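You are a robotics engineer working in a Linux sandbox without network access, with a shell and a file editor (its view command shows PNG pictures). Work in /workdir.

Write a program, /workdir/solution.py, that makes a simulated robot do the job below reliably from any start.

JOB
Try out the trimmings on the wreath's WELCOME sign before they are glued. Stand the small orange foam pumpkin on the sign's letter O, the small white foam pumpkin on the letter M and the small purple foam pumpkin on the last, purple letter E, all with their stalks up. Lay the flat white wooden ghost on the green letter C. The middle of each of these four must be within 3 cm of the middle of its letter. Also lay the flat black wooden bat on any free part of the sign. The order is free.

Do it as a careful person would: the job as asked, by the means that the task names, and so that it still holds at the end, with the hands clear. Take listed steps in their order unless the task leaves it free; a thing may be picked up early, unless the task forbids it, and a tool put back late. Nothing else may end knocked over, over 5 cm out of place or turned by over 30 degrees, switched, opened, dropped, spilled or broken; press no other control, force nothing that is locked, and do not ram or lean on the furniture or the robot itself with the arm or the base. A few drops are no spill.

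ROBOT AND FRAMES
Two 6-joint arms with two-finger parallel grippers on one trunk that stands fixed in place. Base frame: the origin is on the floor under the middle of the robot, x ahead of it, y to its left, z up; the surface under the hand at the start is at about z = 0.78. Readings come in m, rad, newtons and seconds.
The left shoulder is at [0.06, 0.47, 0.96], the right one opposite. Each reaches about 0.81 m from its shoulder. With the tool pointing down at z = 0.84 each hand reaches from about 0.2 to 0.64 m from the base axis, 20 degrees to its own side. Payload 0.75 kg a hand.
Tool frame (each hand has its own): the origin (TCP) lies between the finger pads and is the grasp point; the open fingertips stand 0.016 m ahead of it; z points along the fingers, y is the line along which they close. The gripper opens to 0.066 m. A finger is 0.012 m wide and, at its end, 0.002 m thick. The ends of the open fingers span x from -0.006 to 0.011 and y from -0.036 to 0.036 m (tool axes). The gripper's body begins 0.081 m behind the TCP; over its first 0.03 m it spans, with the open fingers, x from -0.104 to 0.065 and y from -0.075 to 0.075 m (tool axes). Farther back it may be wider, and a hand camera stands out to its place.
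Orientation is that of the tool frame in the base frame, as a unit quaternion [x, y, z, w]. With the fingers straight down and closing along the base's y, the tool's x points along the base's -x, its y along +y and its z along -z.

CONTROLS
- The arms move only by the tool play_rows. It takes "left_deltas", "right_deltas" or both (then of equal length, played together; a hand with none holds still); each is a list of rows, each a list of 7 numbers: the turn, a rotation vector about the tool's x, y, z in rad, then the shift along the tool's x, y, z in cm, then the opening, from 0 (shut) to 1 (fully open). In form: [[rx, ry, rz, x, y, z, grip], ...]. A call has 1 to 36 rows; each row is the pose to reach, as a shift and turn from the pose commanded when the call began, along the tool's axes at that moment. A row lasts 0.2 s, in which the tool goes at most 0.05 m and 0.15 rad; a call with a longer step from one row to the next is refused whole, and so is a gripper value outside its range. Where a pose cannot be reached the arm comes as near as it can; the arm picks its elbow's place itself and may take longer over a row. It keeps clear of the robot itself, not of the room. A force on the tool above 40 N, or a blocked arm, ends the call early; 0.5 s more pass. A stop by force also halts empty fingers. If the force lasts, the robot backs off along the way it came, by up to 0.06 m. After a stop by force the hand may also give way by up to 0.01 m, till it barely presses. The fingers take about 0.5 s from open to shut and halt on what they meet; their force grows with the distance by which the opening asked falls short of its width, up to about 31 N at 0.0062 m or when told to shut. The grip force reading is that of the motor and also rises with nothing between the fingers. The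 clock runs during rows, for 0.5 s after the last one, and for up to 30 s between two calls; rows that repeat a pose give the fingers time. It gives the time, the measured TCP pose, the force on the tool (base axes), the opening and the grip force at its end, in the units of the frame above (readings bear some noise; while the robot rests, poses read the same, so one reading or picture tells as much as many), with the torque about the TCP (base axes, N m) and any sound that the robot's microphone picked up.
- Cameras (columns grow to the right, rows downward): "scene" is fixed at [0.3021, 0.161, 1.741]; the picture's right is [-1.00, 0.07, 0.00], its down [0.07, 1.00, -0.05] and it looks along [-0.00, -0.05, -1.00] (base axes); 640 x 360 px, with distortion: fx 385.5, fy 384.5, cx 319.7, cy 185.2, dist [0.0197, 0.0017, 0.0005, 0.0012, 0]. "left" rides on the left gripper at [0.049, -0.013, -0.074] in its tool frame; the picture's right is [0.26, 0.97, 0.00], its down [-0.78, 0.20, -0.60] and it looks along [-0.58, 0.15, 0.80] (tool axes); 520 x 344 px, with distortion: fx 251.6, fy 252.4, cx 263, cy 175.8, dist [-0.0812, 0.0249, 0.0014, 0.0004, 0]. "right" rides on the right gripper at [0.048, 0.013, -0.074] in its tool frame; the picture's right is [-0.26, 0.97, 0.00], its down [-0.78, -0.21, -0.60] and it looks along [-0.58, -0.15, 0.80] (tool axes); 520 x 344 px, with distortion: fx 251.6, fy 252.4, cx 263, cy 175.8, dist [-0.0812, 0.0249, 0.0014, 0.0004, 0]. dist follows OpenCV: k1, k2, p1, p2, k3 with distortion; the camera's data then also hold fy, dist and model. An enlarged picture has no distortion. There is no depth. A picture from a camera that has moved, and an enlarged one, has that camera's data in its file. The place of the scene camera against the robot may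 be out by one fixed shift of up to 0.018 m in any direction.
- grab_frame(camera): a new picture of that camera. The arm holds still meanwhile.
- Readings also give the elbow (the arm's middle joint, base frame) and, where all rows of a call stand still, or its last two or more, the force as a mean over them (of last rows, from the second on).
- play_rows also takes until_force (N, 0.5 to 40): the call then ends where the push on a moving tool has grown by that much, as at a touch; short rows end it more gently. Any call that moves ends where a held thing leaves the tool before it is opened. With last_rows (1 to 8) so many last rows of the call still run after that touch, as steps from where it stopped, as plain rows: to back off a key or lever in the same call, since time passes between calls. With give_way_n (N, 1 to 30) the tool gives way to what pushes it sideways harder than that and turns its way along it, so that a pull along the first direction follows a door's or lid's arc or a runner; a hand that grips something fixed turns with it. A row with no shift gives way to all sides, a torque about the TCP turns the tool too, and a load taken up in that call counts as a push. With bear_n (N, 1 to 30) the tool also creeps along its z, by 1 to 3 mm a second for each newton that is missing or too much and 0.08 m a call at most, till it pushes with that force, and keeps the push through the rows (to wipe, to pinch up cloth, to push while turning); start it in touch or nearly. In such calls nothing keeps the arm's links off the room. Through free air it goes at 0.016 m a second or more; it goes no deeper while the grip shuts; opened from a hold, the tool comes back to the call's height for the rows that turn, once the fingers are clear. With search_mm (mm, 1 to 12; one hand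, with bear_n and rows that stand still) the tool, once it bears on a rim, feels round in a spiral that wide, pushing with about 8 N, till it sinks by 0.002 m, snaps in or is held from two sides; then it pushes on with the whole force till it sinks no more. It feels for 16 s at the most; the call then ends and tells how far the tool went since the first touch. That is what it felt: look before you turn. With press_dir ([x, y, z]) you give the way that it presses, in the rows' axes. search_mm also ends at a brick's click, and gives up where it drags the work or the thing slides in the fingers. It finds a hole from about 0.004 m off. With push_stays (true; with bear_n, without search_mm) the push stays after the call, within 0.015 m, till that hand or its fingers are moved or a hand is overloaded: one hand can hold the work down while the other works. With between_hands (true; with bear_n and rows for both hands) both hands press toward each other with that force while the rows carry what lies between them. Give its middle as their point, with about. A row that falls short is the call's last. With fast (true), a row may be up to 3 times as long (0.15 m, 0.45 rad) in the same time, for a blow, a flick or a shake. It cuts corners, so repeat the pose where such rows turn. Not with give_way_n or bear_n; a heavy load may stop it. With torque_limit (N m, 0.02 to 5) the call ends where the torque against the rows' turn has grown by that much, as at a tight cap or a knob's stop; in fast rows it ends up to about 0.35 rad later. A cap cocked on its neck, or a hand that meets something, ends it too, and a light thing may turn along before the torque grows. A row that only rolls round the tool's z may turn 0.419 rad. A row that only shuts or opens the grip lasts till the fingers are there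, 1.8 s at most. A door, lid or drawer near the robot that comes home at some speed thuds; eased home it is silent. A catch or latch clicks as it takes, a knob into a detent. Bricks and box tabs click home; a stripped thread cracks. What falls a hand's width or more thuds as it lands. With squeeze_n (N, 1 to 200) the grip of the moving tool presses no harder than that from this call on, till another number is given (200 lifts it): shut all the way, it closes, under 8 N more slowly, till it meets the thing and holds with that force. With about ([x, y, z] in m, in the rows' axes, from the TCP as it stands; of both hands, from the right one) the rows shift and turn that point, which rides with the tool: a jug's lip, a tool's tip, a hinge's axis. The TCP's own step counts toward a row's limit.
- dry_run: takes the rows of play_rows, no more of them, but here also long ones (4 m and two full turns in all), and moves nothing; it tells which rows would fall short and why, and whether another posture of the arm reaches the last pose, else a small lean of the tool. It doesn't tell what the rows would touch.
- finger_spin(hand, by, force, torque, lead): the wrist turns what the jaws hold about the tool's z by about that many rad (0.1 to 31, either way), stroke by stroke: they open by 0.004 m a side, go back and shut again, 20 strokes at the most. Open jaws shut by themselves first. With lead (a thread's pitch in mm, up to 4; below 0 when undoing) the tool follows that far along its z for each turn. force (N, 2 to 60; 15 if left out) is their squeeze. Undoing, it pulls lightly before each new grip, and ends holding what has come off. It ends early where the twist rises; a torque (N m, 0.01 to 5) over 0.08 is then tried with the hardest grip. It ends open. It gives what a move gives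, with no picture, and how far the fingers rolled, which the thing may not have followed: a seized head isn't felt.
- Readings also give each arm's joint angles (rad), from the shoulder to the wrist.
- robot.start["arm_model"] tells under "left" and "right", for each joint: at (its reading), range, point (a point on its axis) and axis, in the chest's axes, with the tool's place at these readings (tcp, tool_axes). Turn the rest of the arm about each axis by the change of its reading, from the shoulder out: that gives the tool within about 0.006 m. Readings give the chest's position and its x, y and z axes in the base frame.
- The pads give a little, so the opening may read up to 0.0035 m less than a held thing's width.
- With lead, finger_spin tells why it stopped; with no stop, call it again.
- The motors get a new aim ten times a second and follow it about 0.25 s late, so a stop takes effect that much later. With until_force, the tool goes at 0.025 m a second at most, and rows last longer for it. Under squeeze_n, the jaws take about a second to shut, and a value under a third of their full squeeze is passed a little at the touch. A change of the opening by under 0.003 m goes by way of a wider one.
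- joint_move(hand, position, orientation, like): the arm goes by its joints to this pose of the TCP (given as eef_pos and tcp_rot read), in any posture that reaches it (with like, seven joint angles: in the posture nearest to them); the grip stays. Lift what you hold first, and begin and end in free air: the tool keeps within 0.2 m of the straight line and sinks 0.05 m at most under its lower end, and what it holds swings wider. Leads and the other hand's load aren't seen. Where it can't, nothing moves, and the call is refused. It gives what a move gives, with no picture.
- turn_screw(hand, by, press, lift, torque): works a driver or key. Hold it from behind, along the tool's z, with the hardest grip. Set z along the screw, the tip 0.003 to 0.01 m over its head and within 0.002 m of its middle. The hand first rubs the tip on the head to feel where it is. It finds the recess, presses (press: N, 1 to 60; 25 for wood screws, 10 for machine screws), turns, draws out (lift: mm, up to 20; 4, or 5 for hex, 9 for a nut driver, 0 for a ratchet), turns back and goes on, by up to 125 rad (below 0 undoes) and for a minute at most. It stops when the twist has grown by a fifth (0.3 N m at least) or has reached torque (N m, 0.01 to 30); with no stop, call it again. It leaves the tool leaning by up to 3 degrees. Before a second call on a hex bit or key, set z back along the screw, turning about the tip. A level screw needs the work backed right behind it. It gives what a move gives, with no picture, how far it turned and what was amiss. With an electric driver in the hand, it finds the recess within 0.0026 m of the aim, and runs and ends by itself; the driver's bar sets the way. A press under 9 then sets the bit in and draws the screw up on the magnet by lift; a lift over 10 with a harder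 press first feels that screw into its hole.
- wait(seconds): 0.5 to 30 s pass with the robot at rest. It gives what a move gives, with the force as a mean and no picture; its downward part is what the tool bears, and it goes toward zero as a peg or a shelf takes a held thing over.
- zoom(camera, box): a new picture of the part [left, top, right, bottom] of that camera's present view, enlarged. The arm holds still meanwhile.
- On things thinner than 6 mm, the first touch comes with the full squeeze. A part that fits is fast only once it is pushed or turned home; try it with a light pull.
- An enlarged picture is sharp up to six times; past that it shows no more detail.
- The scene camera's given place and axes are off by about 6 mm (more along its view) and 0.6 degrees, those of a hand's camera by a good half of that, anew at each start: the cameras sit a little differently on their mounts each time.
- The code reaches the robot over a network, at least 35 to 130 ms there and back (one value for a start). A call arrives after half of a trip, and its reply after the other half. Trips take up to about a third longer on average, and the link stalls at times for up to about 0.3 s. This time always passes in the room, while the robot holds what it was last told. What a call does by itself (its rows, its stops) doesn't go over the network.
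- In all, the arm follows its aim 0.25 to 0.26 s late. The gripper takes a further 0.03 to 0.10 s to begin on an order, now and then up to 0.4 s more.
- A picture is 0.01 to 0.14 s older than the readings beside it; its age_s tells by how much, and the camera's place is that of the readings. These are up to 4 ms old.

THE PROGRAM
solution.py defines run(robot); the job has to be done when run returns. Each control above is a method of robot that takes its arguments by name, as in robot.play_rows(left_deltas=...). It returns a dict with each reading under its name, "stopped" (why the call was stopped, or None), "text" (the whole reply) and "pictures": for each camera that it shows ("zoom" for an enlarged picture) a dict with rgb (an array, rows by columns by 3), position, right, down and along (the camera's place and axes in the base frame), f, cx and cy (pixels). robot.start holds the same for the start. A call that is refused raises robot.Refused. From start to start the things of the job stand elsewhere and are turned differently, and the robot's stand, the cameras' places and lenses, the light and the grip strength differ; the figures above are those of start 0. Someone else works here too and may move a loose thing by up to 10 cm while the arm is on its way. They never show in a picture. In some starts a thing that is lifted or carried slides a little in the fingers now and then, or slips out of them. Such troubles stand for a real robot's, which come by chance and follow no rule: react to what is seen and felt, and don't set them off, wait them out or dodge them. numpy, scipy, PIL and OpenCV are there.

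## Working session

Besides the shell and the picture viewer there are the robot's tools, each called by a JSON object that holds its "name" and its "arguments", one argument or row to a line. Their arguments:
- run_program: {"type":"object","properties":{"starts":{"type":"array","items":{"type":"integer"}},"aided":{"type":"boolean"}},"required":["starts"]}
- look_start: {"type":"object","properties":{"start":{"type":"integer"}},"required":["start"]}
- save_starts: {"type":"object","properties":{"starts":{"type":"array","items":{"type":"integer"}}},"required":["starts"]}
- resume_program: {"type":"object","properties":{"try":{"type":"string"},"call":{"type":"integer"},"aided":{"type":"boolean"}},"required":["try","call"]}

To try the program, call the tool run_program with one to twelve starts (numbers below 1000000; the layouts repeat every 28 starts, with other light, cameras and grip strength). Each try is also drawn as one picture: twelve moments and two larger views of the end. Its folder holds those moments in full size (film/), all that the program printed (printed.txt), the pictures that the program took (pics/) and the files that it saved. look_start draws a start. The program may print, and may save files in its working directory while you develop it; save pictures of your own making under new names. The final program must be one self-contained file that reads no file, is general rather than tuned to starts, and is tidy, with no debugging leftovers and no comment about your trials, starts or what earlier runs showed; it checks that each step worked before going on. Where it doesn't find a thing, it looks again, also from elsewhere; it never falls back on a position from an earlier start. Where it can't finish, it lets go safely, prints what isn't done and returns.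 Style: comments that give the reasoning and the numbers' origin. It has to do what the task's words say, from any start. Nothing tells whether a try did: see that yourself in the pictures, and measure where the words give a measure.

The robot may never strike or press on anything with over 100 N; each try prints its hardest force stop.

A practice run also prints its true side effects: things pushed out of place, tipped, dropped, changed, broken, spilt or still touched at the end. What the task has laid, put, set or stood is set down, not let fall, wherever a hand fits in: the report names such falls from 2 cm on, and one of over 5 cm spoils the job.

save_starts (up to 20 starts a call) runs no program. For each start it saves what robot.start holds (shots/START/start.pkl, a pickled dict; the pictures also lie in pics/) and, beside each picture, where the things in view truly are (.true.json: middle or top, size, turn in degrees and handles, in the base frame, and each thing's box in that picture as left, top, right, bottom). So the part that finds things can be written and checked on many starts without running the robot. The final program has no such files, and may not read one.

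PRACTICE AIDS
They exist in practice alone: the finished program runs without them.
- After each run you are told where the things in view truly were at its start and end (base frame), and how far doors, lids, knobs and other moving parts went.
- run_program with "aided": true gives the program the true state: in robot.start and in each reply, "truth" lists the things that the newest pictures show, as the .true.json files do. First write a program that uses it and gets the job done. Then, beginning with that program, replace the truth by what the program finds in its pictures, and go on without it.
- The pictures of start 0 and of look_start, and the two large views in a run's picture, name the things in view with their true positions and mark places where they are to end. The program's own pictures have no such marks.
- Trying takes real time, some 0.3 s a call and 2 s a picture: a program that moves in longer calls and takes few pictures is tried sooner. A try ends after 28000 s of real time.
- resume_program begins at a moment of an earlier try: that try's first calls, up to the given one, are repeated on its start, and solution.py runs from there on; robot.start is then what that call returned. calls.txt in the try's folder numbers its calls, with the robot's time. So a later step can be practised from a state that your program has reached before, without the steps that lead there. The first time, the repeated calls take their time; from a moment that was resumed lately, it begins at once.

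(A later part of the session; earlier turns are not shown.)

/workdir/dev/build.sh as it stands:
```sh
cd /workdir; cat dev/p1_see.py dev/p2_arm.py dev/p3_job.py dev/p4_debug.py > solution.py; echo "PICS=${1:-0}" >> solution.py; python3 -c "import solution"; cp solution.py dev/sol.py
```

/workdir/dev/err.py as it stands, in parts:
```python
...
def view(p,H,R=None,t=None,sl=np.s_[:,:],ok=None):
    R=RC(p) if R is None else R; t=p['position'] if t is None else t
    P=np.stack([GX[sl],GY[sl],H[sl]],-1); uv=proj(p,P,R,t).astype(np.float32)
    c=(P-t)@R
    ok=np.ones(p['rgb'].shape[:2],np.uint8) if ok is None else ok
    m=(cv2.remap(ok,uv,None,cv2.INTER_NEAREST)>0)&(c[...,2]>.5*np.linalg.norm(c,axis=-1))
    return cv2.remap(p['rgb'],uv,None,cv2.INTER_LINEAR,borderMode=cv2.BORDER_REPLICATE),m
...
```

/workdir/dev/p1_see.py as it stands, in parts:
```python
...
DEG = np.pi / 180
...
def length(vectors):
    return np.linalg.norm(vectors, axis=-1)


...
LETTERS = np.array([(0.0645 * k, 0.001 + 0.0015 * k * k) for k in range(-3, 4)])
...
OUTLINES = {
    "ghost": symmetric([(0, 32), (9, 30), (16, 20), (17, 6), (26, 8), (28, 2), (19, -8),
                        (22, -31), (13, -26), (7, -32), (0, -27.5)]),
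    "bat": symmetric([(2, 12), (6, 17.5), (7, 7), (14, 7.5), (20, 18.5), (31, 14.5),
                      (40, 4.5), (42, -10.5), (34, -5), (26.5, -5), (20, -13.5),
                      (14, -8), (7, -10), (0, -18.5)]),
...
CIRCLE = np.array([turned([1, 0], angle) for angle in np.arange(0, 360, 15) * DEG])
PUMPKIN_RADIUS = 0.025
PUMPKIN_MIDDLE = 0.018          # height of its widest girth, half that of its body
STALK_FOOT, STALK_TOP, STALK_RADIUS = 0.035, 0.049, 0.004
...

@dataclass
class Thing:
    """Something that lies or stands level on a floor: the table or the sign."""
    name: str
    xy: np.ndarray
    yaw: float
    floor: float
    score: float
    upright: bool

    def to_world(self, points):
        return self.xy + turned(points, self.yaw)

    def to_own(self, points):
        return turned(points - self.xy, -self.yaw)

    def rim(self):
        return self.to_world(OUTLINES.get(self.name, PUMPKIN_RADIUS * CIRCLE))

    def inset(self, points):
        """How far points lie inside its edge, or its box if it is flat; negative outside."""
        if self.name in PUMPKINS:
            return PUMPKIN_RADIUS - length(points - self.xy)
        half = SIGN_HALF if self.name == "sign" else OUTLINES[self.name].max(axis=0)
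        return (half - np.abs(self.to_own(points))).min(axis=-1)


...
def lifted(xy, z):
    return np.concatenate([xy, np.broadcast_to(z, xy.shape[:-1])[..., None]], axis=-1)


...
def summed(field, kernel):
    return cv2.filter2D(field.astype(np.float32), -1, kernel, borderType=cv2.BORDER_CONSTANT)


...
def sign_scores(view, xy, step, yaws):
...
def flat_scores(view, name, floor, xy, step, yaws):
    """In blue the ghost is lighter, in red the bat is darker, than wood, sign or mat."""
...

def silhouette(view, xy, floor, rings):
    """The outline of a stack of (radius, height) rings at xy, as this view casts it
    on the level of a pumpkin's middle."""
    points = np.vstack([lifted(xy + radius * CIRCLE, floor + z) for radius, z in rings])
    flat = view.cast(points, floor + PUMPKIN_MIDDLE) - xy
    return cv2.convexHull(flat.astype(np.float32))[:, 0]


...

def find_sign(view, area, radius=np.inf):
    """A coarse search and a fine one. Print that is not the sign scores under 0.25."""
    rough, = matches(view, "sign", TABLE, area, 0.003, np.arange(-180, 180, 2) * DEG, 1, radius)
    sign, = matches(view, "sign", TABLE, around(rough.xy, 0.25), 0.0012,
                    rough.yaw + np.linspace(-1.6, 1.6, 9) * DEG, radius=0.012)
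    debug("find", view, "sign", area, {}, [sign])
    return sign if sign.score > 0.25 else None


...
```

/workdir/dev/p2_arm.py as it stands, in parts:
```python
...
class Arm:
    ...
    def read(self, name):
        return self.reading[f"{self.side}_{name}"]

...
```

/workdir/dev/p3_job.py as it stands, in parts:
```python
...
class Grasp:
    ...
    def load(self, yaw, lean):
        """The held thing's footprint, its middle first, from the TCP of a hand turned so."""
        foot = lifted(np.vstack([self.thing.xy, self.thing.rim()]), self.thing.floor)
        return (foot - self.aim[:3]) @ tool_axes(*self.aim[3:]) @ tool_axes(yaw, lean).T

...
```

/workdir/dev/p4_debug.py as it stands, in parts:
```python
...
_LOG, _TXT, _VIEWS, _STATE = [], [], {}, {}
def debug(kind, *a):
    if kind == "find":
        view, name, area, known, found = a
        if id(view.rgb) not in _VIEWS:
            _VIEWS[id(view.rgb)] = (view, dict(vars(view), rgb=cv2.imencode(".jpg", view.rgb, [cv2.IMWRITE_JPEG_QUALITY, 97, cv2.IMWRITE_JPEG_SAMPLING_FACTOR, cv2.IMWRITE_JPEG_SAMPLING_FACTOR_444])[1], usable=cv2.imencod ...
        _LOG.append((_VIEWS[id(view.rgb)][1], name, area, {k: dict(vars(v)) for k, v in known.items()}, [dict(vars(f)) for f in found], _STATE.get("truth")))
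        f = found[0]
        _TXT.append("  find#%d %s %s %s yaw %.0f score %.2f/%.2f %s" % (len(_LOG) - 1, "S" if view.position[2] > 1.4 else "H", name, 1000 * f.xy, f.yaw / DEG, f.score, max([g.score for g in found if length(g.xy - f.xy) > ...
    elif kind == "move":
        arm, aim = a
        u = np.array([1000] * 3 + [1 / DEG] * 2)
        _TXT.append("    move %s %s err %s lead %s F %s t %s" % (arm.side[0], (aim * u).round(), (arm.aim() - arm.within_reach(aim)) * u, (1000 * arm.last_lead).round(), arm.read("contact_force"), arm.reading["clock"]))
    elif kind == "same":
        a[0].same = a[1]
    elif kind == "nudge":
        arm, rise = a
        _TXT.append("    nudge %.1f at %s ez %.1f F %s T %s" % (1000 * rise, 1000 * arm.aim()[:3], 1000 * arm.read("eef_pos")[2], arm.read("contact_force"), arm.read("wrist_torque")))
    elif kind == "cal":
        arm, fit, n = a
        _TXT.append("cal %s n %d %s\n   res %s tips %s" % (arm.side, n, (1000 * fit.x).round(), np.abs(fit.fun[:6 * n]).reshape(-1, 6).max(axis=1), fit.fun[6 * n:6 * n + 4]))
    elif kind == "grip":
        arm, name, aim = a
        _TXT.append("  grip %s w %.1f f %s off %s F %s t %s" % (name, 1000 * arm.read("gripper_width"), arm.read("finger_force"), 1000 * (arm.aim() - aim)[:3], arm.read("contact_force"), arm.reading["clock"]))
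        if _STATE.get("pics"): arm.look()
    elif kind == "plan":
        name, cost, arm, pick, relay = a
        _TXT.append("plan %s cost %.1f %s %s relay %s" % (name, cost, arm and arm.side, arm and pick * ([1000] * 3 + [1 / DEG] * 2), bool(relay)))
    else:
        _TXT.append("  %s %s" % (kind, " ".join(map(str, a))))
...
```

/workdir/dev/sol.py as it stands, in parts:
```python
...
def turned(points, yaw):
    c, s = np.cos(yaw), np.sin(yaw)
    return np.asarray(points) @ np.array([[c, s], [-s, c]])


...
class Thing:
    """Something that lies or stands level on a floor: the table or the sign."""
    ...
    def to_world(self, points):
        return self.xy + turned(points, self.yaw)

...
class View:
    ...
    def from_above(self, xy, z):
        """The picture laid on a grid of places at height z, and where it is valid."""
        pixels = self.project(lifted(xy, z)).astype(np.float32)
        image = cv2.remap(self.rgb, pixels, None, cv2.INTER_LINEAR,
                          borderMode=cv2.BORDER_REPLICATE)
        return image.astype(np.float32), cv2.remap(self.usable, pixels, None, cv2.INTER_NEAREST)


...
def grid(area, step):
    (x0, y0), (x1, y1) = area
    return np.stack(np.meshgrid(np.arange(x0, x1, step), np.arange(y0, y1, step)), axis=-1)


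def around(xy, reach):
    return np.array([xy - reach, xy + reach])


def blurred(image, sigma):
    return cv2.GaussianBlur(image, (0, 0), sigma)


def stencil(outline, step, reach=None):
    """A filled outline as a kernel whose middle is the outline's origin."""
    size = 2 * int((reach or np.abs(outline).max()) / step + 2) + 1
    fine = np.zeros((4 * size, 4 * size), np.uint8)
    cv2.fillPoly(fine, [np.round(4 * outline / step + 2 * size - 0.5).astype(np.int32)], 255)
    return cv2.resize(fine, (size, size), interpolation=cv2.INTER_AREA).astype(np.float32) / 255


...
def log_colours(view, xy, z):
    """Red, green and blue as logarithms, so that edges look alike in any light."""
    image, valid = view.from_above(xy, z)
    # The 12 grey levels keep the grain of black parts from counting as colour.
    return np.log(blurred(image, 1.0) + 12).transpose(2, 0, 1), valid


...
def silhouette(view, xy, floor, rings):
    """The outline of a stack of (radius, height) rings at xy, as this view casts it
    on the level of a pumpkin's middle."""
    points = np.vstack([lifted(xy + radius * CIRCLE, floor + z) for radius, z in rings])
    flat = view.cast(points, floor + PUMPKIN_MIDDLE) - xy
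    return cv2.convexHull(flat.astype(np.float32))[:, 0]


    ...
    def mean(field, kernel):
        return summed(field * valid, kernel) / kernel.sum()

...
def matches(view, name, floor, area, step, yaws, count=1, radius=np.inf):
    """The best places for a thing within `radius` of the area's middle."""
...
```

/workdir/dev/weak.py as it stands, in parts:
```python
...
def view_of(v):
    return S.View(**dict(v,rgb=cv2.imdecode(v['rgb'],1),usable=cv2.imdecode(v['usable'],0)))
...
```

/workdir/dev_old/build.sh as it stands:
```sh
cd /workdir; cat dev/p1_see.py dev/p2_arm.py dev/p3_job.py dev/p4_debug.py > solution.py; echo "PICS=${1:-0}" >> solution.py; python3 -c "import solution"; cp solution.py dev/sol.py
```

```bash
cd /workdir; cat > dev/overlay.py <<'E'
import sys,pickle,numpy as np,cv2
sys.path.insert(0,'dev'); import sol as S
from weak import view_of
ims=[]
for a in sys.argv[1:]:
    d,ix=a.split(':'); L=pickle.load(open('runs/'+d+'/log.pkl','rb'))
    for i in map(int,ix.split(',')):
        v,name,area,known,found,truth=L[i]; f=found[0]; V=view_of(v)
        sc=[l[4][0] for l in L[:i] if l[1]==name and l[0]['position'][2]>1.4][-1]
        im,val=V.from_above(S.grid(S.around(f['xy'],0.06),0.0004)[:300,:300],f['floor']+0.018)
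        im=np.ascontiguousarray((255*(im[...,::-1]/255)**.7).astype('uint8')); im[val==0]=(60,0,0)
        for xy,col in((f['xy'],(0,0,255)),(sc['xy'],(0,255,0))):
          for rings in ([(0.024*np.cos(a),0.018*(1+np.sin(a))) for a in np.arange(-75,76,15)*S.DEG],[(0.004,0.035),(0.004,0.049)]):
            o=S.silhouette(V,xy,f['floor'],rings)+xy-f['xy']
            cv2.polylines(im,[np.round(o/0.0004+150).astype(np.int32)],True,col,1)
        cv2.putText(im,'%s#%d %s %.2f'%(d.split('start')[1],i,name[:6],f['score']),(2,14),0,0.5,(0,255,0),1); ims.append(im)
ims+=[0*ims[0]]*(-len(ims)%5)
cv2.imwrite('m.png',np.vstack([np.hstack(ims[k:k+5]) for k in range(0,len(ims),5)]))
E
for s in 78 65 71 57; do grep -B2 -E "grip (white|purple)" runs/015_start$s/out.txt | grep " H " | cut -c1-80; done; python3 dev/overlay.py 015_start82:24,25,26 015_start72:25,26 015_start57:27 015_start78:17 015_start77:45 015_start65:35 015_start71:35
```

```text
  find#17 H purple pumpkin [ 367.6 -206.8] yaw -186 score 1.01/0.31 up 1 same 0.
  find#26 H white pumpkin [226.8 -61.2] yaw -186 score 0.98/0.00 up 1 same 0.00
  find#17 H purple pumpkin [ 356.4 -375.6] yaw -186 score 1.03/0.00 up 1 same 0.
  find#26 H purple pumpkin [402.4 -58. ] yaw -186 score 0.99/0.31 up 1 same 0.19
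  find#36 H white pumpkin [ 306.  -223.2] yaw -186 score 0.88/0.37 up 1 same 0.0
  find#17 H purple pumpkin [ 432.  -381.6] yaw -186 score 1.00/0.00 up 1 same 0.
  find#26 H purple pumpkin [416.8 -48.6] yaw -186 score 0.96/0.15 up 1 same -0.1
  find#36 H white pumpkin [ 274.8 -218. ] yaw -186 score 0.84/0.31 up 1 same 0.0
  find#17 H purple pumpkin [ 455.2 -394.8] yaw -186 score 1.04/0.00 up 1 same 0.
  find#27 H white pumpkin [ 362.4 -202.8] yaw -186 score 1.01/0.00 up 1 same 0.0
  find#43 H white pumpkin [512.4   1.2] yaw -186 score 0.80/0.50 up 1 same -0.08
```

View /workdir/m.png

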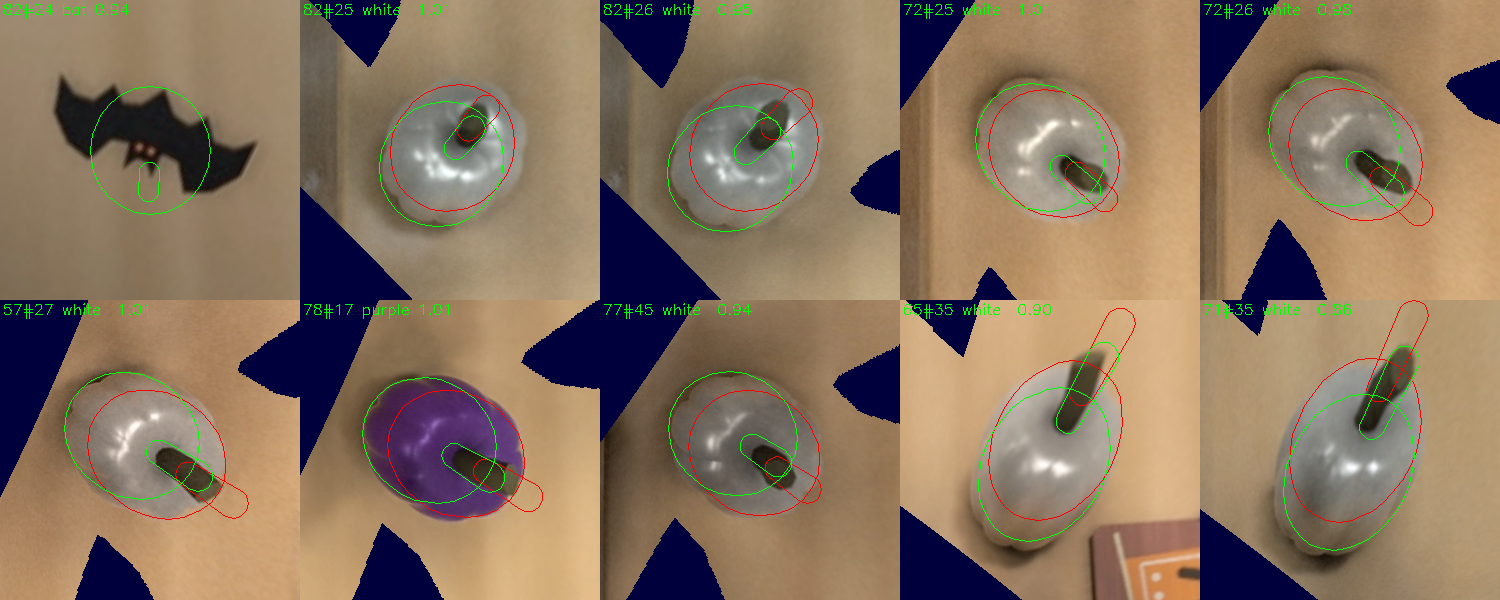

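```bash
cd /workdir; nproc; cat > dev/profile_fit.py <<'E'
import sys,pickle,glob,numpy as np,cv2
sys.path.insert(0,'dev'); import sol as S
from weak import view_of
from scipy.optimize import minimize
from scipy.ndimage import map_coordinates
data=[]
for d in sorted(glob.glob('runs/015_*')):
    L=pickle.load(open(d+'/log.pkl','rb')); seen=set()
    for i,(v,name,area,known,found,_) in enumerate(L):
        if name in S.PUMPKINS and found[0]['score']>0.68:
            f=found[0]; hand=v['position'][2]<1.4
            if not hand:
                if name in seen: continue
                seen.add(name)
            V=view_of(v); xy=S.grid(S.around(f['xy'],0.07),0.0008)
            (r,g,b),val=S.log_colours(V,xy,f['floor']+0.018)
            sl=[dx+1j*dy for dy,dx in map(np.gradient,(g,3*(r-b)))]
            e=val*sum(s*s for s in sl)/(sum(abs(s)**2 for s in sl)+0.04**2)
            V.rgb=None; data.append((V,f,e,hand))
print(len(data))
def one(V,f,e,rings):
    o=S.silhouette(V,f['xy'],f['floor'],rings); body=S.stencil(o,0.0008,0.055)
    dy,dx=np.gradient(S.blurred(body,0.7)); n=(dx+1j*dy)**2/(np.hypot(dx,dy)+1e-6)
    m=sum(cv2.matchTemplate(a.astype('f4'),b.astype('f4'),cv2.TM_CCORR) for a,b in((e.real,n.real),(e.imag,n.imag)))/abs(n).sum()
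    return m.max()
def rings(p):
    R,R0,zc,h=np.array(p)/1000
    return [(R0+(R-R0)*np.cos(a),zc+h*np.sin(a)) for a in np.arange(-90,91,15)*S.DEG]
def sc(p): 
    s=np.array([one(V,f,e,rings(p)) for V,f,e,h in data]); return s
hand=np.array([d[3] for d in data])
s=sc([24,0,18,18]); print(s[hand].mean(),s[~hand].mean())
r=minimize(lambda p:-sc(p).mean(),[24,8,19,19],method='Nelder-Mead',options=dict(maxfev=90,xatol=.1,fatol=1e-4,initial_simplex=np.array([24,8,19,19])+np.vstack([np.zeros(4),np.diag([1,3,2,2])])))
s=sc(r.x); print(r.x.tolist(),s[hand].mean(),s[~hand].mean())
for p in ([24,10,19,19],[24,10,20,20],[24,12,19,19],[24,12,18,18],[24,8,20,20]):
    s=sc(p); print(p,s[hand].mean(),s[~hand].mean())
E
time python3 dev/profile_fit.py
```

```text
2
179
0.67686504 0.8329618
[24.318092216917634, 11.319740893443605, 21.478596068365746, 16.839182944919564] 0.7895887 0.83258134
[24, 10, 19, 19] 0.7702533 0.83500427
[24, 10, 20, 20] 0.7764849 0.8349607
[24, 12, 19, 19] 0.77624387 0.8343052
[24, 12, 18, 18] 0.7573956 0.83459246
[24, 8, 20, 20] 0.77749497 0.8353287
real	0m42.218s
user	0m42.141s
sys	0m0.220s
```

```bash
cd /workdir; cp -r dev /tmp/dev_run015; cat > /tmp/a.py <<'E'
import sys,pickle,glob,numpy as np,cv2
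sys.path.insert(0,'dev'); import sol as S
from weak import view_of
ims=[]
for d in sorted(glob.glob('runs/015_*'))[:12:2]:
    L=pickle.load(open(d+'/log.pkl','rb')); v,name,area,known,found,_=L[0]; V=view_of(v); f=found[0]; o=[]
    for p in (0.062,0.063,0.064,0.065,0.066,0.067,0.068):
        S.PENNANTS=[np.array((p*k,0.001+0.0015*k*k))+S.turned(S.PENNANT,0.03*k) for k in range(-3,4)]
        s,=S.matches(V,'sign',S.TABLE,S.around(f['xy'],0.25),0.0012,[f['yaw']],radius=0.012); o.append('%.2f'%s.score)
    print(d,o)
    sg=S.Thing(**f); im,_=V.from_above(sg.to_world(S.grid([(-.26,-.09),(.26,.09)],0.0008)),S.SIGN_FACE); im=np.ascontiguousarray(im[...,::-1].astype('uint8'))
    for u,w in S.LETTERS: cv2.circle(im,(int((u+.26)/.0008),int((w+.09)/.0008)),2,(0,0,255),-1)
    for u,w in ((0,0),(.068,.0045),(.134,.0077),(.202,.0132)): cv2.circle(im,(int((u+.26)/.0008),int((w+.09)/.0008)),2,(0,255,0),-1)
    ims.append(im[::-1])
cv2.imwrite('m.png',np.vstack([np.hstack(ims[k:k+2]) for k in (0,2)]))
E
python3 /tmp/a.py
```

```text
runs/015_start57 ['0.32', '0.38', '0.47', '0.56', '0.49', '0.40', '0.32']
runs/015_start70 ['0.46', '0.62', '0.76', '0.55', '0.45', '0.35', '0.34']
runs/015_start72 ['0.44', '0.49', '0.59', '0.64', '0.53', '0.47', '0.35']
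runs/015_start76 ['0.41', '0.47', '0.60', '0.61', '0.49', '0.44', '0.34']
runs/015_start78 ['0.41', '0.47', '0.59', '0.61', '0.48', '0.43', '0.33']
runs/015_start82 ['0.42', '0.49', '0.56', '0.62', '0.55', '0.49', '0.37']
```

View /workdir/m.png

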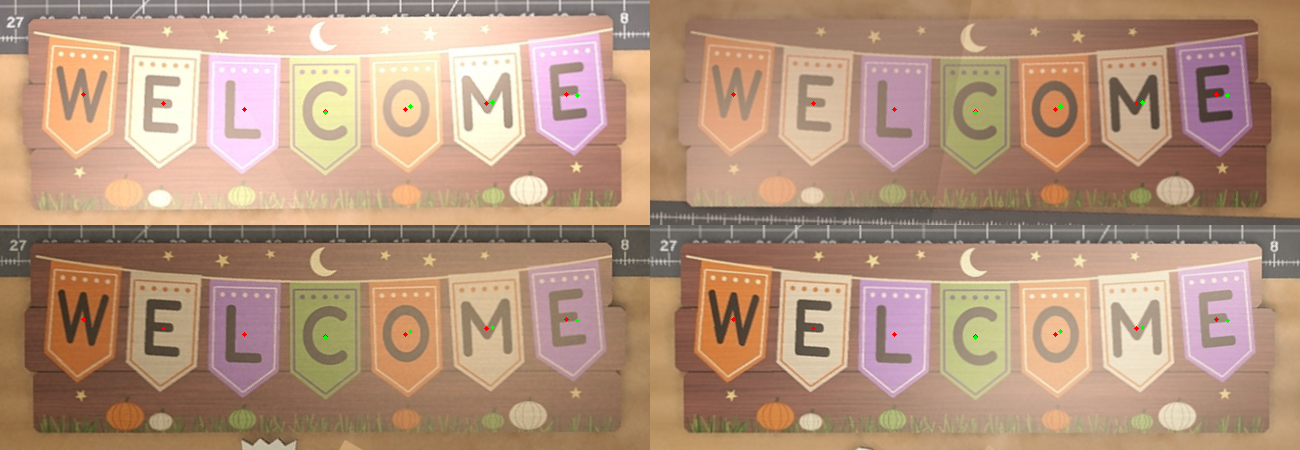

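```bash
cd /workdir; cat > /tmp/e.py <<'E'
import re
p='dev/p1_see.py'; s=open(p).read()
def rep(a,b):
    global s
    assert s.count(a)==1,(s.count(a),a)
    s=s.replace(a,b)
def between(a,b,new):
    global s
    i=s.index(a); j=s.index(b,i); s=s[:i]+new+s[j:]
between('PUMPKIN_MIDDLE = 0.018','@dataclass\nclass Thing','''PUMPKIN_MIDDLE = 0.020          # height of its widest girth
# Body and stalk as stacks of rings: their radius, and their height over that middle.
BODY = [(0.011 + 0.0133 * np.cos(a), 0.018 * np.sin(a)) for a in np.arange(-90, 91, 15) * DEG]
STALK = np.array([(0.004, 0.015), (0.004, 0.029)])
RESTS = np.array([49, 89]) * DEG        # tilts at which a pumpkin that has tipped over lies still
PUMPKINS = ("purple pumpkin", "white pumpkin", "orange pumpkin")

# Spread by 2 mm a letter, the pumpkins leave the fingers more room.
GOALS = {name: LETTERS[3 + k] + [0.002 * k, 0]
         for k, name in enumerate(("ghost", *PUMPKINS[::-1]))}
# Unless something is in the way, the ghost goes on while the sign is bare, then the
# pumpkins from the end inward, so that each has one tall neighbour at most.
TRIMMINGS = ("ghost", *PUMPKINS, "bat")


''')
rep('''    """Something that lies or stands level on a floor: the table or the sign."""
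''','''    """Something that rests on a floor, the table or the sign. A pumpkin's stalk is off
    the vertical by `tilt`, toward the heading `yaw`."""
''')
rep('''    floor: float
    score: float
    upright: bool
''','''    tilt: float
    floor: float
    score: float
''')
between('def silhouette(','def find_sign','''def foam_colour(name, colours):
    """From 0 to 1, how well each pixel suits this pumpkin. In log ratios, bare wood has
    red/green near 0.3 and green/blue near 0.4; orange foam has twice that, purple foam more
    blue than green. White foam has nearly no tint, and is not black even in deep shade."""
    red, green, blue = colours
    if name == "orange pumpkin":
        margins = red - green - 0.35, green - blue - 0.45
    elif name == "purple pumpkin":
        margins = red - green - 0.1, blue - green - 0.3
    else:
        margins = 0.6 - np.ptp(colours, axis=0), green - np.log(35)
    return np.clip(np.minimum(*margins) / 0.2, 0, 1)


def pumpkin_scores(view, name, floor, xy, step, yaws, tilt):
    """A pumpkin has the right outline, the right colour within it and a dark stalk."""
    level, middle = floor + PUMPKIN_MIDDLE, xy.mean(axis=(0, 1))
    colours, valid = log_colours(view, xy, level)
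    red, green, blue = colours
    foam, lightness = foam_colour(name, colours), np.maximum(red, blue)
    # The rim may be lighter or darker than the ground, so edge directions are compared
    # by their doubled angles, as squares of complex numbers.
    slopes = [dx + 1j * dy for dy, dx in map(np.gradient, (green, 3 * (red - blue)))]
    edges = valid * sum(s * s for s in slopes) / (sum(abs(s) ** 2 for s in slopes) + 0.02 ** 2)

    def silhouette(rings, yaw):
        points = np.vstack([lifted(radius * CIRCLE, z) for radius, z in rings])
        points = Rotation.from_euler("ZY", [yaw, tilt]).apply(points) + [*middle, level]
        cast = (view.cast(points, level) - middle).astype(np.float32)
        return stencil(cv2.convexHull(cast)[:, 0], step, 0.055)

    def mean(field, kernel):
        return summed(field * valid, kernel) / max(kernel.sum(), 1)

    for yaw in yaws:
        body, stalk, collar = (silhouette(rings, yaw) for rings in (BODY, STALK, STALK * [3, 1]))
        dy, dx = np.gradient(blurred(body, 0.7))
        normals = (dx + 1j * dy) ** 2 / (np.hypot(dx, dy) + 1e-6) / np.hypot(dx, dy).sum()
        rim = summed(edges.real, normals.real) + summed(edges.imag, normals.imag)
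        # The stalk is bent, and may stand 4 mm off the middle to any side.
        dark = cv2.dilate(mean(lightness, collar - stalk) - mean(lightness, stalk),
                          stencil(0.004 * CIRCLE, step).round().astype(np.uint8))
        debug("cues", rim, dark, mean(foam, body))
        # Glare and the stalk may cover 40 % of the colour; under 30 % of it is no match.
        yield (rim + np.clip(dark, 0, 0.5) / 2) * np.clip(mean(foam, body) / 0.3 - 1, 0, 1)


def matches(view, name, floor, area, step, yaws, tilt=0, count=1, radius=np.inf):
    """The best places for a thing within `radius` of the area's middle."""
    xy = grid(area, step)
    if name == "sign":
        scores = sign_scores(view, xy, step, yaws)
    elif name in OUTLINES:
        scores = flat_scores(view, name, floor, xy, step, yaws)
    else:                               # an upright pumpkin looks alike at any yaw
        scores = pumpkin_scores(view, name, floor, xy, step, yaws if tilt else yaws[:1], tilt)
    scores = np.array(list(scores))
    scores[:, length(xy - area.mean(axis=0)) > radius] = -1
    for _ in range(count):
        k, row, col = np.unravel_index(scores.argmax(), scores.shape)
        yield Thing(name, xy[row, col], yaws[k], tilt, floor, scores[k, row, col])
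        scores[:, length(xy - xy[row, col]) < 0.02] = -1


''')
rep('''np.arange(-180, 180, 2) * DEG, 1, radius)''','''np.arange(-180, 180, 2) * DEG,
                     radius=radius)''')
open(p,'w').write(s)
p='dev/p4_debug.py'; s=open(p).read()
rep('''"up %d same %.2f" % (f.upright,''','''"up %d same %.2f" % (f.tilt == 0,''')
rep('''    elif kind == "same":''','''    elif kind == "cues":
        _STATE["cues"] = a
    elif kind == "same":''')
open(p,'w').write(s)
E
python3 /tmp/e.py; bash dev/build.sh; cat > dev/cues.py <<'E'
import sys,pickle,glob,numpy as np,cv2
sys.path.insert(0,'dev'); import sol as S
from weak import view_of
from multiprocessing import Pool
def run(d):
    L=pickle.load(open(d+'/log.pkl','rb')); out=[]; seen=set(); cache={}
    for i,(v,name,area,known,found,_) in enumerate(L):
        if name not in S.PUMPKINS or found[0]['score']<0.6: continue
        f=found[0]; hand=v['position'][2]<1.4
        key=(name,tuple(np.round(f['xy']/0.006)))
        if not hand and key in seen: continue
        if not hand: seen.add(key)
        V=view_of(v); ar=S.around(f['xy'],0.06)
        t,=S.matches(V,name,f['floor'],ar,0.0008,[0],radius=0.016)
        c,r=np.round((t.xy-ar[0])/0.0008).astype(int); cues=[a[r,c] for a in S._STATE['cues']]
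        tt=max((m for tilt in S.RESTS for m in S.matches(V,name,f['floor'],ar,0.0008,np.arange(0,360,30)*S.DEG,tilt,radius=0.012)),key=lambda m:m.score) if len(sys.argv)>2 else t
        away=t.xy-V.position[:2]
        out.append(dict(d=d,i=i,name=name,hand=hand,t=vars(t),tt=vars(tt),cues=cues,old=f,away=away,h=V.position[2]-0.8))
    return out
if __name__=='__main__':
    cv2.setNumThreads(1)
    o=sum(Pool(2).map(run,sorted(sum((glob.glob(g) for g in sys.argv[1].split(',')),[]))),[]); pickle.dump(o,open('/tmp/cues.pkl','wb'))
E
time OMP_NUM_THREADS=1 python3 dev/cues.py 'runs/015_*,runs/013_*' 1
cat > dev/cues2.py <<'E'
import pickle,numpy as np
o=pickle.load(open('/tmp/cues.pkl','rb'))
np.set_printoptions(precision=2,suppress=True)
for name in('purple','white','orange'):
  for hand in(0,1):
    s=[x for x in o if x['name'].startswith(name) and x['hand']==hand and '013_' not in x['d']]
    P=lambda a:np.percentile(a,[0,10,50,100])
    print(name,hand,len(s),'score',P([x['t']['score'] for x in s]),'rim',P([x['cues'][0] for x in s]),'stalk',P([x['cues'][1] for x in s]),'up-tip',P([x['t']['score']-x['tt']['score'] for x in s]))
for x in o:
    if x['t']['score']-x['tt']['score']<0.1 and x['tt']['tilt'] or x['cues'][1]<.25: print(x['d'][5:],x['i'],x['name'],x['hand'],'%.2f'%x['t']['score'],np.array(x['cues']),'tipped %.2f %.0f %.0f'%(x['tt']['score'],np.degrees(x['tt']['tilt']),np.degrees(x['tt']['yaw'])))
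sc={};rows=[]
for x in o:
    if not x['hand']: sc[x['d'],x['name']]=x['t']['xy']
    elif (x['d'],x['name']) in sc:
        d=x['t']['xy']-sc[x['d'],x['name']]; a=x['away']/np.hypot(*x['away'])
        if np.hypot(*d)<0.02: rows.append((np.hypot(*x['away'])/x['h'],1000*d@a,1000*(d[1]*a[0]-d[0]*a[1])))
rows=np.array(rows)
for lo,hi in((0,.45),(.45,.6),(.6,.8),(.8,1.1),(1.1,3)):
    s=rows[(rows[:,0]>lo)&(rows[:,0]<hi)]
    if len(s): print(lo,len(s),s[:,1:].mean(0),s[:,1:].std(0),abs(s[:,1:]).max(0))
E
python3 dev/cues2.py
```

```text
purple 0 34 score [1.06 1.1  1.12 1.17] rim [0.83 0.85 0.88 0.92] stalk [0.42 0.48 0.65 0.8 ] up-tip [0.08 0.11 0.14 0.19]
purple 1 38 score [0.98 1.02 1.08 1.15] rim [0.73 0.78 0.88 0.91] stalk [0.29 0.33 0.54 0.97] up-tip [-0.02 -0.    0.05  0.17]
white 0 31 score [0.87 0.9  0.99 1.09] rim [0.62 0.65 0.74 0.84] stalk [0.54 0.6  0.78 1.04] up-tip [-0.01  0.07  0.16  0.2 ]
white 1 76 score [0.82 0.93 1.02 1.13] rim [0.57 0.68 0.77 0.88] stalk [0.54 0.75 0.88 1.17] up-tip [-0.02 -0.01  0.01  0.22]
orange 0 25 score [1.02 1.1  1.14 1.16] rim [0.77 0.85 0.89 0.91] stalk [0.57 0.68 0.76 0.94] up-tip [0.17 0.18 0.21 0.24]
orange 1 29 score [1.   1.04 1.13 1.17] rim [0.75 0.79 0.88 0.92] stalk [0.69 0.76 0.92 1.15] up-tip [-0.03 -0.02  0.09  0.21]
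013_start2 27 orange pumpkin False 0.89 [0.7  0.38 0.77] tipped 1.00 49 60
013_start2 33 orange pumpkin False 0.88 [ 0.88 -0.06  0.96] tipped 0.96 89 240
013_start2 39 orange pumpkin False 0.62 [ 0.62 -0.04  0.76] tipped 1.02 89 330
013_start9 28 orange pumpkin False 0.88 [0.86 0.04 0.89] tipped 1.09 49 30
015_start57 16 purple pumpkin True 1.08 [0.9  0.37 0.86] tipped 1.04 89 0
015_start57 17 purple pumpkin True 1.12 [0.91 0.43 0.84] tipped 1.07 89 0
015_start57 25 white pumpkin True 1.09 [0.84 0.98 0.89] tipped 1.08 89 30
015_start57 26 white pumpkin True 1.11 [0.86 0.94 0.92] tipped 1.10 89 30
015_start57 27 white pumpkin True 1.09 [0.84 0.97 0.88] tipped 1.09 89 30
015_start57 35 white pumpkin True 0.98 [0.73 0.94 0.85] tipped 0.97 49 90
015_start57 42 white pumpkin True 0.99 [0.74 0.82 0.93] tipped 0.99 89 30
015_start57 43 white pumpkin True 0.92 [0.67 0.82 0.91] tipped 0.92 89 30
015_start57 51 orange pumpkin True 1.11 [0.86 0.91 0.9 ] tipped 1.10 89 300
015_start57 52 orange pumpkin True 1.05 [0.8  1.01 0.9 ] tipped 1.08 89 330
015_start57 59 orange pumpkin True 1.11 [0.86 0.88 0.9 ] tipped 1.10 89 330
015_start57 60 orange pumpkin True 1.08 [0.83 0.92 0.91] tipped 1.07 89 330
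015_start57 61 orange pumpkin True 1.12 [0.87 0.87 0.9 ] tipped 1.10 89 330
015_start57 62 orange pumpkin True 1.08 [0.83 0.93 0.9 ] tipped 1.05 89 330
015_start65 17 purple pumpkin True 1.07 [0.9  0.34 0.86] tipped 0.99 89 0
015_start65 25 purple pumpkin True 1.05 [0.8  0.64 0.88] tipped 1.04 89 300
015_start65 26 purple pumpkin True 1.03 [0.78 0.73 0.84] tipped 1.05 89 330
015_start65 34 white pumpkin True 1.01 [0.76 0.79 0.85] tipped 0.91 49 300
015_start65 35 white pumpkin True 1.02 [0.77 0.8  0.84] tipped 0.98 89 300
015_start65 41 white pumpkin False 0.99 [0.74 0.54 1.  ] tipped 0.97 49 210
015_start65 44 orange pumpkin True 1.17 [0.92 0.82 0.91] tipped 1.15 89 300
015_start65 46 orange pumpkin True 1.16 [0.91 0.96 0.9 ] tipped 1.09 89 300
015_start70 17 purple pumpkin True 1.11 [0.91 0.4  0.81] tipped 1.04 89 0
015_start70 25 purple pumpkin True 1.02 [0.77 0.57 0.86] tipped 0.97 89 300
015_start70 26 purple pumpkin True 1.02 [0.77 0.52 0.83] tipped 0.95 89 300
015_start70 34 white pumpkin True 1.10 [0.85 0.83 0.92] tipped 1.03 89 0
015_start70 35 white pumpkin True 1.10 [0.85 0.82 0.9 ] tipped 1.10 89 0
015_start71 25 purple pumpkin True 1.07 [0.82 0.67 0.92] tipped 1.05 89 300
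015_start71 26 purple pumpkin True 1.09 [0.84 0.83 0.88] tipped 1.08 89 300
015_start71 34 white pumpkin True 0.98 [0.73 0.89 0.91] tipped 0.94 49 300
015_start71 35 white pumpkin True 0.98 [0.73 0.82 0.92] tipped 0.94 89 300
015_start71 36 white pumpkin True 0.95 [0.7  1.17 0.85] tipped 0.90 89 300
015_start71 41 white pumpkin False 0.97 [0.72 0.54 1.  ] tipped 0.88 49 210
015_start71 45 orange pumpkin True 1.13 [0.88 0.79 0.89] tipped 1.04 89 330
015_start72 16 purple pumpkin True 1.06 [0.9  0.32 0.87] tipped 0.99 89 0
015_start72 17 purple pumpkin True 1.08 [0.9  0.36 0.86] tipped 1.02 89 0
015_start72 25 white pumpkin True 1.10 [0.85 0.85 0.92] tipped 1.10 89 60
015_start72 26 white pumpkin True 1.09 [0.84 0.85 0.9 ] tipped 1.09 89 60
015_start72 31 white pumpkin False 0.92 [0.67 0.9  0.99] tipped 0.87 49 300
015_start72 34 white pumpkin True 0.82 [0.57 0.65 0.93] tipped 0.83 89 90
015_start72 35 white pumpkin True 0.89 [0.64 0.78 0.95] tipped 0.89 89 90
015_start72 36 white pumpkin True 0.88 [0.63 0.81 0.92] tipped 0.89 89 90
015_start72 41 white pumpkin False 0.94 [0.69 0.9  0.99] tipped 0.85 49 300
015_start72 44 orange pumpkin True 1.04 [0.79 1.06 0.91] tipped 1.06 89 300
015_start72 45 orange pumpkin True 1.01 [0.76 1.15 0.9 ] tipped 1.04 89 330
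015_start73 33 purple pumpkin True 1.09 [0.84 0.85 0.9 ] tipped 1.08 89 300
015_start73 34 purple pumpkin True 1.07 [0.82 0.88 0.87] tipped 1.08 89 330
015_start73 42 white pumpkin True 1.04 [0.79 0.9  0.91] tipped 1.06 89 270
015_start73 43 white pumpkin True 1.07 [0.82 1.02 0.91] tipped 1.07 89 300
015_start73 44 white pumpkin True 1.03 [0.78 0.98 0.88] tipped 0.99 89 300
015_start73 51 white pumpkin True 1.01 [0.76 0.85 0.92] tipped 1.01 89 270
015_start73 52 white pumpkin True 0.88 [0.63 0.96 0.88] tipped 0.91 49 270
015_start73 53 white pumpkin True 1.05 [0.8  0.94 0.92] tipped 1.07 89 270
015_start73 54 white pumpkin True 1.02 [0.77 0.85 0.93] tipped 1.02 89 270
015_start73 55 white pumpkin True 0.93 [0.68 0.89 0.89] tipped 0.94 49 270
015_start73 62 white pumpkin True 1.06 [0.81 1.01 0.91] tipped 1.07 89 300
015_start73 63 white pumpkin True 1.06 [0.81 1.05 0.91] tipped 1.06 89 300
015_start73 64 white pumpkin True 1.07 [0.82 1.   0.9 ] tipped 1.09 89 300
015_start73 65 white pumpkin True 0.99 [0.74 0.99 0.86] tipped 0.94 89 300
015_start73 72 white pumpkin True 1.02 [0.77 0.85 0.93] tipped 1.01 89 270
015_start73 73 white pumpkin True 1.04 [0.79 0.84 0.94] tipped 1.04 89 270
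015_start73 74 white pumpkin True 0.93 [0.68 0.89 0.88] tipped 0.93 49 270
015_start73 90 white pumpkin True 0.97 [0.72 0.77 0.9 ] tipped 0.95 89 270
015_start73 91 white pumpkin True 0.91 [0.66 0.88 0.87] tipped 0.87 49 270
015_start73 92 white pumpkin True 0.97 [0.72 0.84 0.92] tipped 0.95 89 270
015_start73 93 white pumpkin True 0.97 [0.72 0.86 0.91] tipped 0.97 89 270
015_start73 94 white pumpkin True 0.92 [0.67 1.02 0.84] tipped 0.90 49 270
015_start73 110 white pumpkin True 1.01 [0.76 1.01 0.9 ] tipped 0.98 89 300
015_start73 111 white pumpkin True 1.02 [0.77 1.04 0.89] tipped 1.03 89 300
015_start73 112 white pumpkin True 1.02 [0.77 0.97 0.89] tipped 1.03 89 300
015_start73 113 white pumpkin True 1.01 [0.76 1.08 0.83] tipped 0.94 49 300
015_start73 120 white pumpkin True 1.02 [0.77 1.03 0.91] tipped 1.00 89 300
015_start73 121 white pumpkin True 0.98 [0.73 1.02 0.85] tipped 0.95 49 300
015_start73 122 white pumpkin True 1.02 [0.77 1.01 0.88] tipped 1.03 89 300
015_start73 123 white pumpkin True 1.04 [0.79 1.01 0.91] tipped 1.03 89 330
015_start73 124 white pumpkin True 1.03 [0.78 1.01 0.89] tipped 1.03 89 300
015_start73 125 white pumpkin True 1.03 [0.78 1.03 0.9 ] tipped 1.02 89 300
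015_start73 126 white pumpkin True 1.02 [0.77 1.   0.89] tipped 0.99 49 300
015_start73 133 white pumpkin True 1.03 [0.78 1.   0.89] tipped 1.01 89 300
015_start73 134 white pumpkin True 1.03 [0.78 1.   0.89] tipped 1.03 89 300
015_start73 135 white pumpkin True 1.05 [0.8  1.   0.91] tipped 1.03 89 330
015_start73 136 white pumpkin True 1.01 [0.76 0.98 0.88] tipped 0.98 49 300
015_start73 137 white pumpkin True 1.01 [0.76 1.   0.88] tipped 0.99 89 300
015_start73 138 white pumpkin True 1.03 [0.78 0.98 0.9 ] tipped 1.03 89 300
015_start73 139 white pumpkin True 1.02 [0.77 0.99 0.89] tipped 1.01 89 300
015_start76 16 purple pumpkin True 1.09 [0.9  0.38 0.84] tipped 0.99 49 120
015_start76 17 purple pumpkin True 1.04 [0.89 0.31 0.83] tipped 0.99 89 0
015_start76 26 white pumpkin True 1.13 [0.88 0.75 0.9 ] tipped 1.10 89 60
015_start76 34 orange pumpkin True 1.09 [0.84 0.99 0.9 ] tipped 1.07 89 300
015_start76 35 orange pumpkin True 1.00 [0.75 0.95 0.9 ] tipped 1.02 89 330
015_start77 17 purple pumpkin True 1.02 [0.87 0.29 0.86] tipped 0.96 49 120
015_start77 25 white pumpkin True 1.05 [0.8  0.88 0.89] tipped 1.01 89 60
015_start77 34 white pumpkin True 0.99 [0.74 0.73 0.88] tipped 0.96 89 90
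015_start77 35 white pumpkin True 1.07 [0.82 0.82 0.92] tipped 0.99 89 90
015_start77 43 white pumpkin True 1.07 [0.82 0.86 0.96] tipped 1.00 89 30
015_start77 45 white pumpkin True 1.07 [0.82 0.8  0.93] tipped 1.03 89 30
015_start77 50 white pumpkin False 0.93 [0.68 0.95 1.  ] tipped 0.84 89 300
015_start77 53 orange pumpkin True 1.06 [0.81 0.97 0.91] tipped 1.00 89 60
015_start77 54 orange pumpkin True 1.03 [0.78 1.01 0.88] tipped 0.98 89 60
015_start77 68 white pumpkin False 0.92 [0.67 0.96 1.  ] tipped 0.84 89 300
015_start78 16 purple pumpkin True 1.15 [0.9  0.75 0.85] tipped 1.12 89 30
015_start78 17 purple pumpkin True 1.10 [0.85 0.85 0.84] tipped 1.10 89 30
015_start78 21 purple pumpkin False 1.13 [0.88 0.76 0.92] tipped 1.03 49 90
015_start80 24 purple pumpkin True 1.08 [0.83 0.81 0.78] tipped 1.08 49 300
015_start80 25 purple pumpkin True 1.05 [0.8  0.97 0.73] tipped 1.01 49 300
015_start80 33 purple pumpkin True 1.14 [0.89 0.73 0.87] tipped 1.11 89 30
015_start80 41 purple pumpkin True 1.10 [0.85 0.79 0.86] tipped 1.10 89 330
015_start80 42 purple pumpkin True 1.09 [0.84 0.77 0.83] tipped 1.10 89 330
015_start80 51 white pumpkin True 1.08 [0.83 0.79 0.92] tipped 1.04 89 300
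015_start80 56 white pumpkin False 0.90 [0.65 0.85 1.  ] tipped 0.83 49 210
015_start82 16 purple pumpkin True 1.14 [0.89 0.8  0.83] tipped 1.14 89 30
015_start82 17 purple pumpkin True 1.08 [0.83 0.79 0.79] tipped 1.05 49 30
015_start82 25 white pumpkin True 1.08 [0.83 0.87 0.98] tipped 1.07 89 300
015_start82 26 white pumpkin True 1.04 [0.79 0.74 0.98] tipped 1.02 89 300
015_start83 16 purple pumpkin True 1.06 [0.9  0.33 0.81] tipped 1.00 89 0
015_start83 17 purple pumpkin True 1.05 [0.89 0.31 0.8 ] tipped 1.02 89 0
015_start83 21 purple pumpkin False 1.11 [0.86 0.63 0.87] tipped 1.04 49 90
015_start83 25 purple pumpkin True 1.01 [0.76 0.56 0.87] tipped 1.01 89 300
015_start83 26 purple pumpkin True 0.98 [0.73 0.56 0.84] tipped 0.97 89 300
015_start83 34 white pumpkin True 1.10 [0.85 0.83 0.96] tipped 1.10 89 300
015_start83 35 white pumpkin True 1.07 [0.82 0.76 0.94] tipped 1.05 89 300
015_start83 40 white pumpkin False 0.87 [0.62 0.75 0.96] tipped 0.88 49 150
0 35 [-0.56  0.11] [1.59 0.9 ] [3.09 2.38]
0.45 20 [ 2.24 -0.06] [3.19 1.41] [7.34 2.56]
0.6 21 [ 0.84 -0.15] [1.81 0.97] [4.1  1.97]
0.8 42 [-0.19  1.63] [1.84 1.31] [6.98 3.34]
1.1 21 [-1.97  0.85] [2.88 1.76] [9.12 3.52]
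real	0m47.925s
user	1m25.089s
sys	0m0.304s
```

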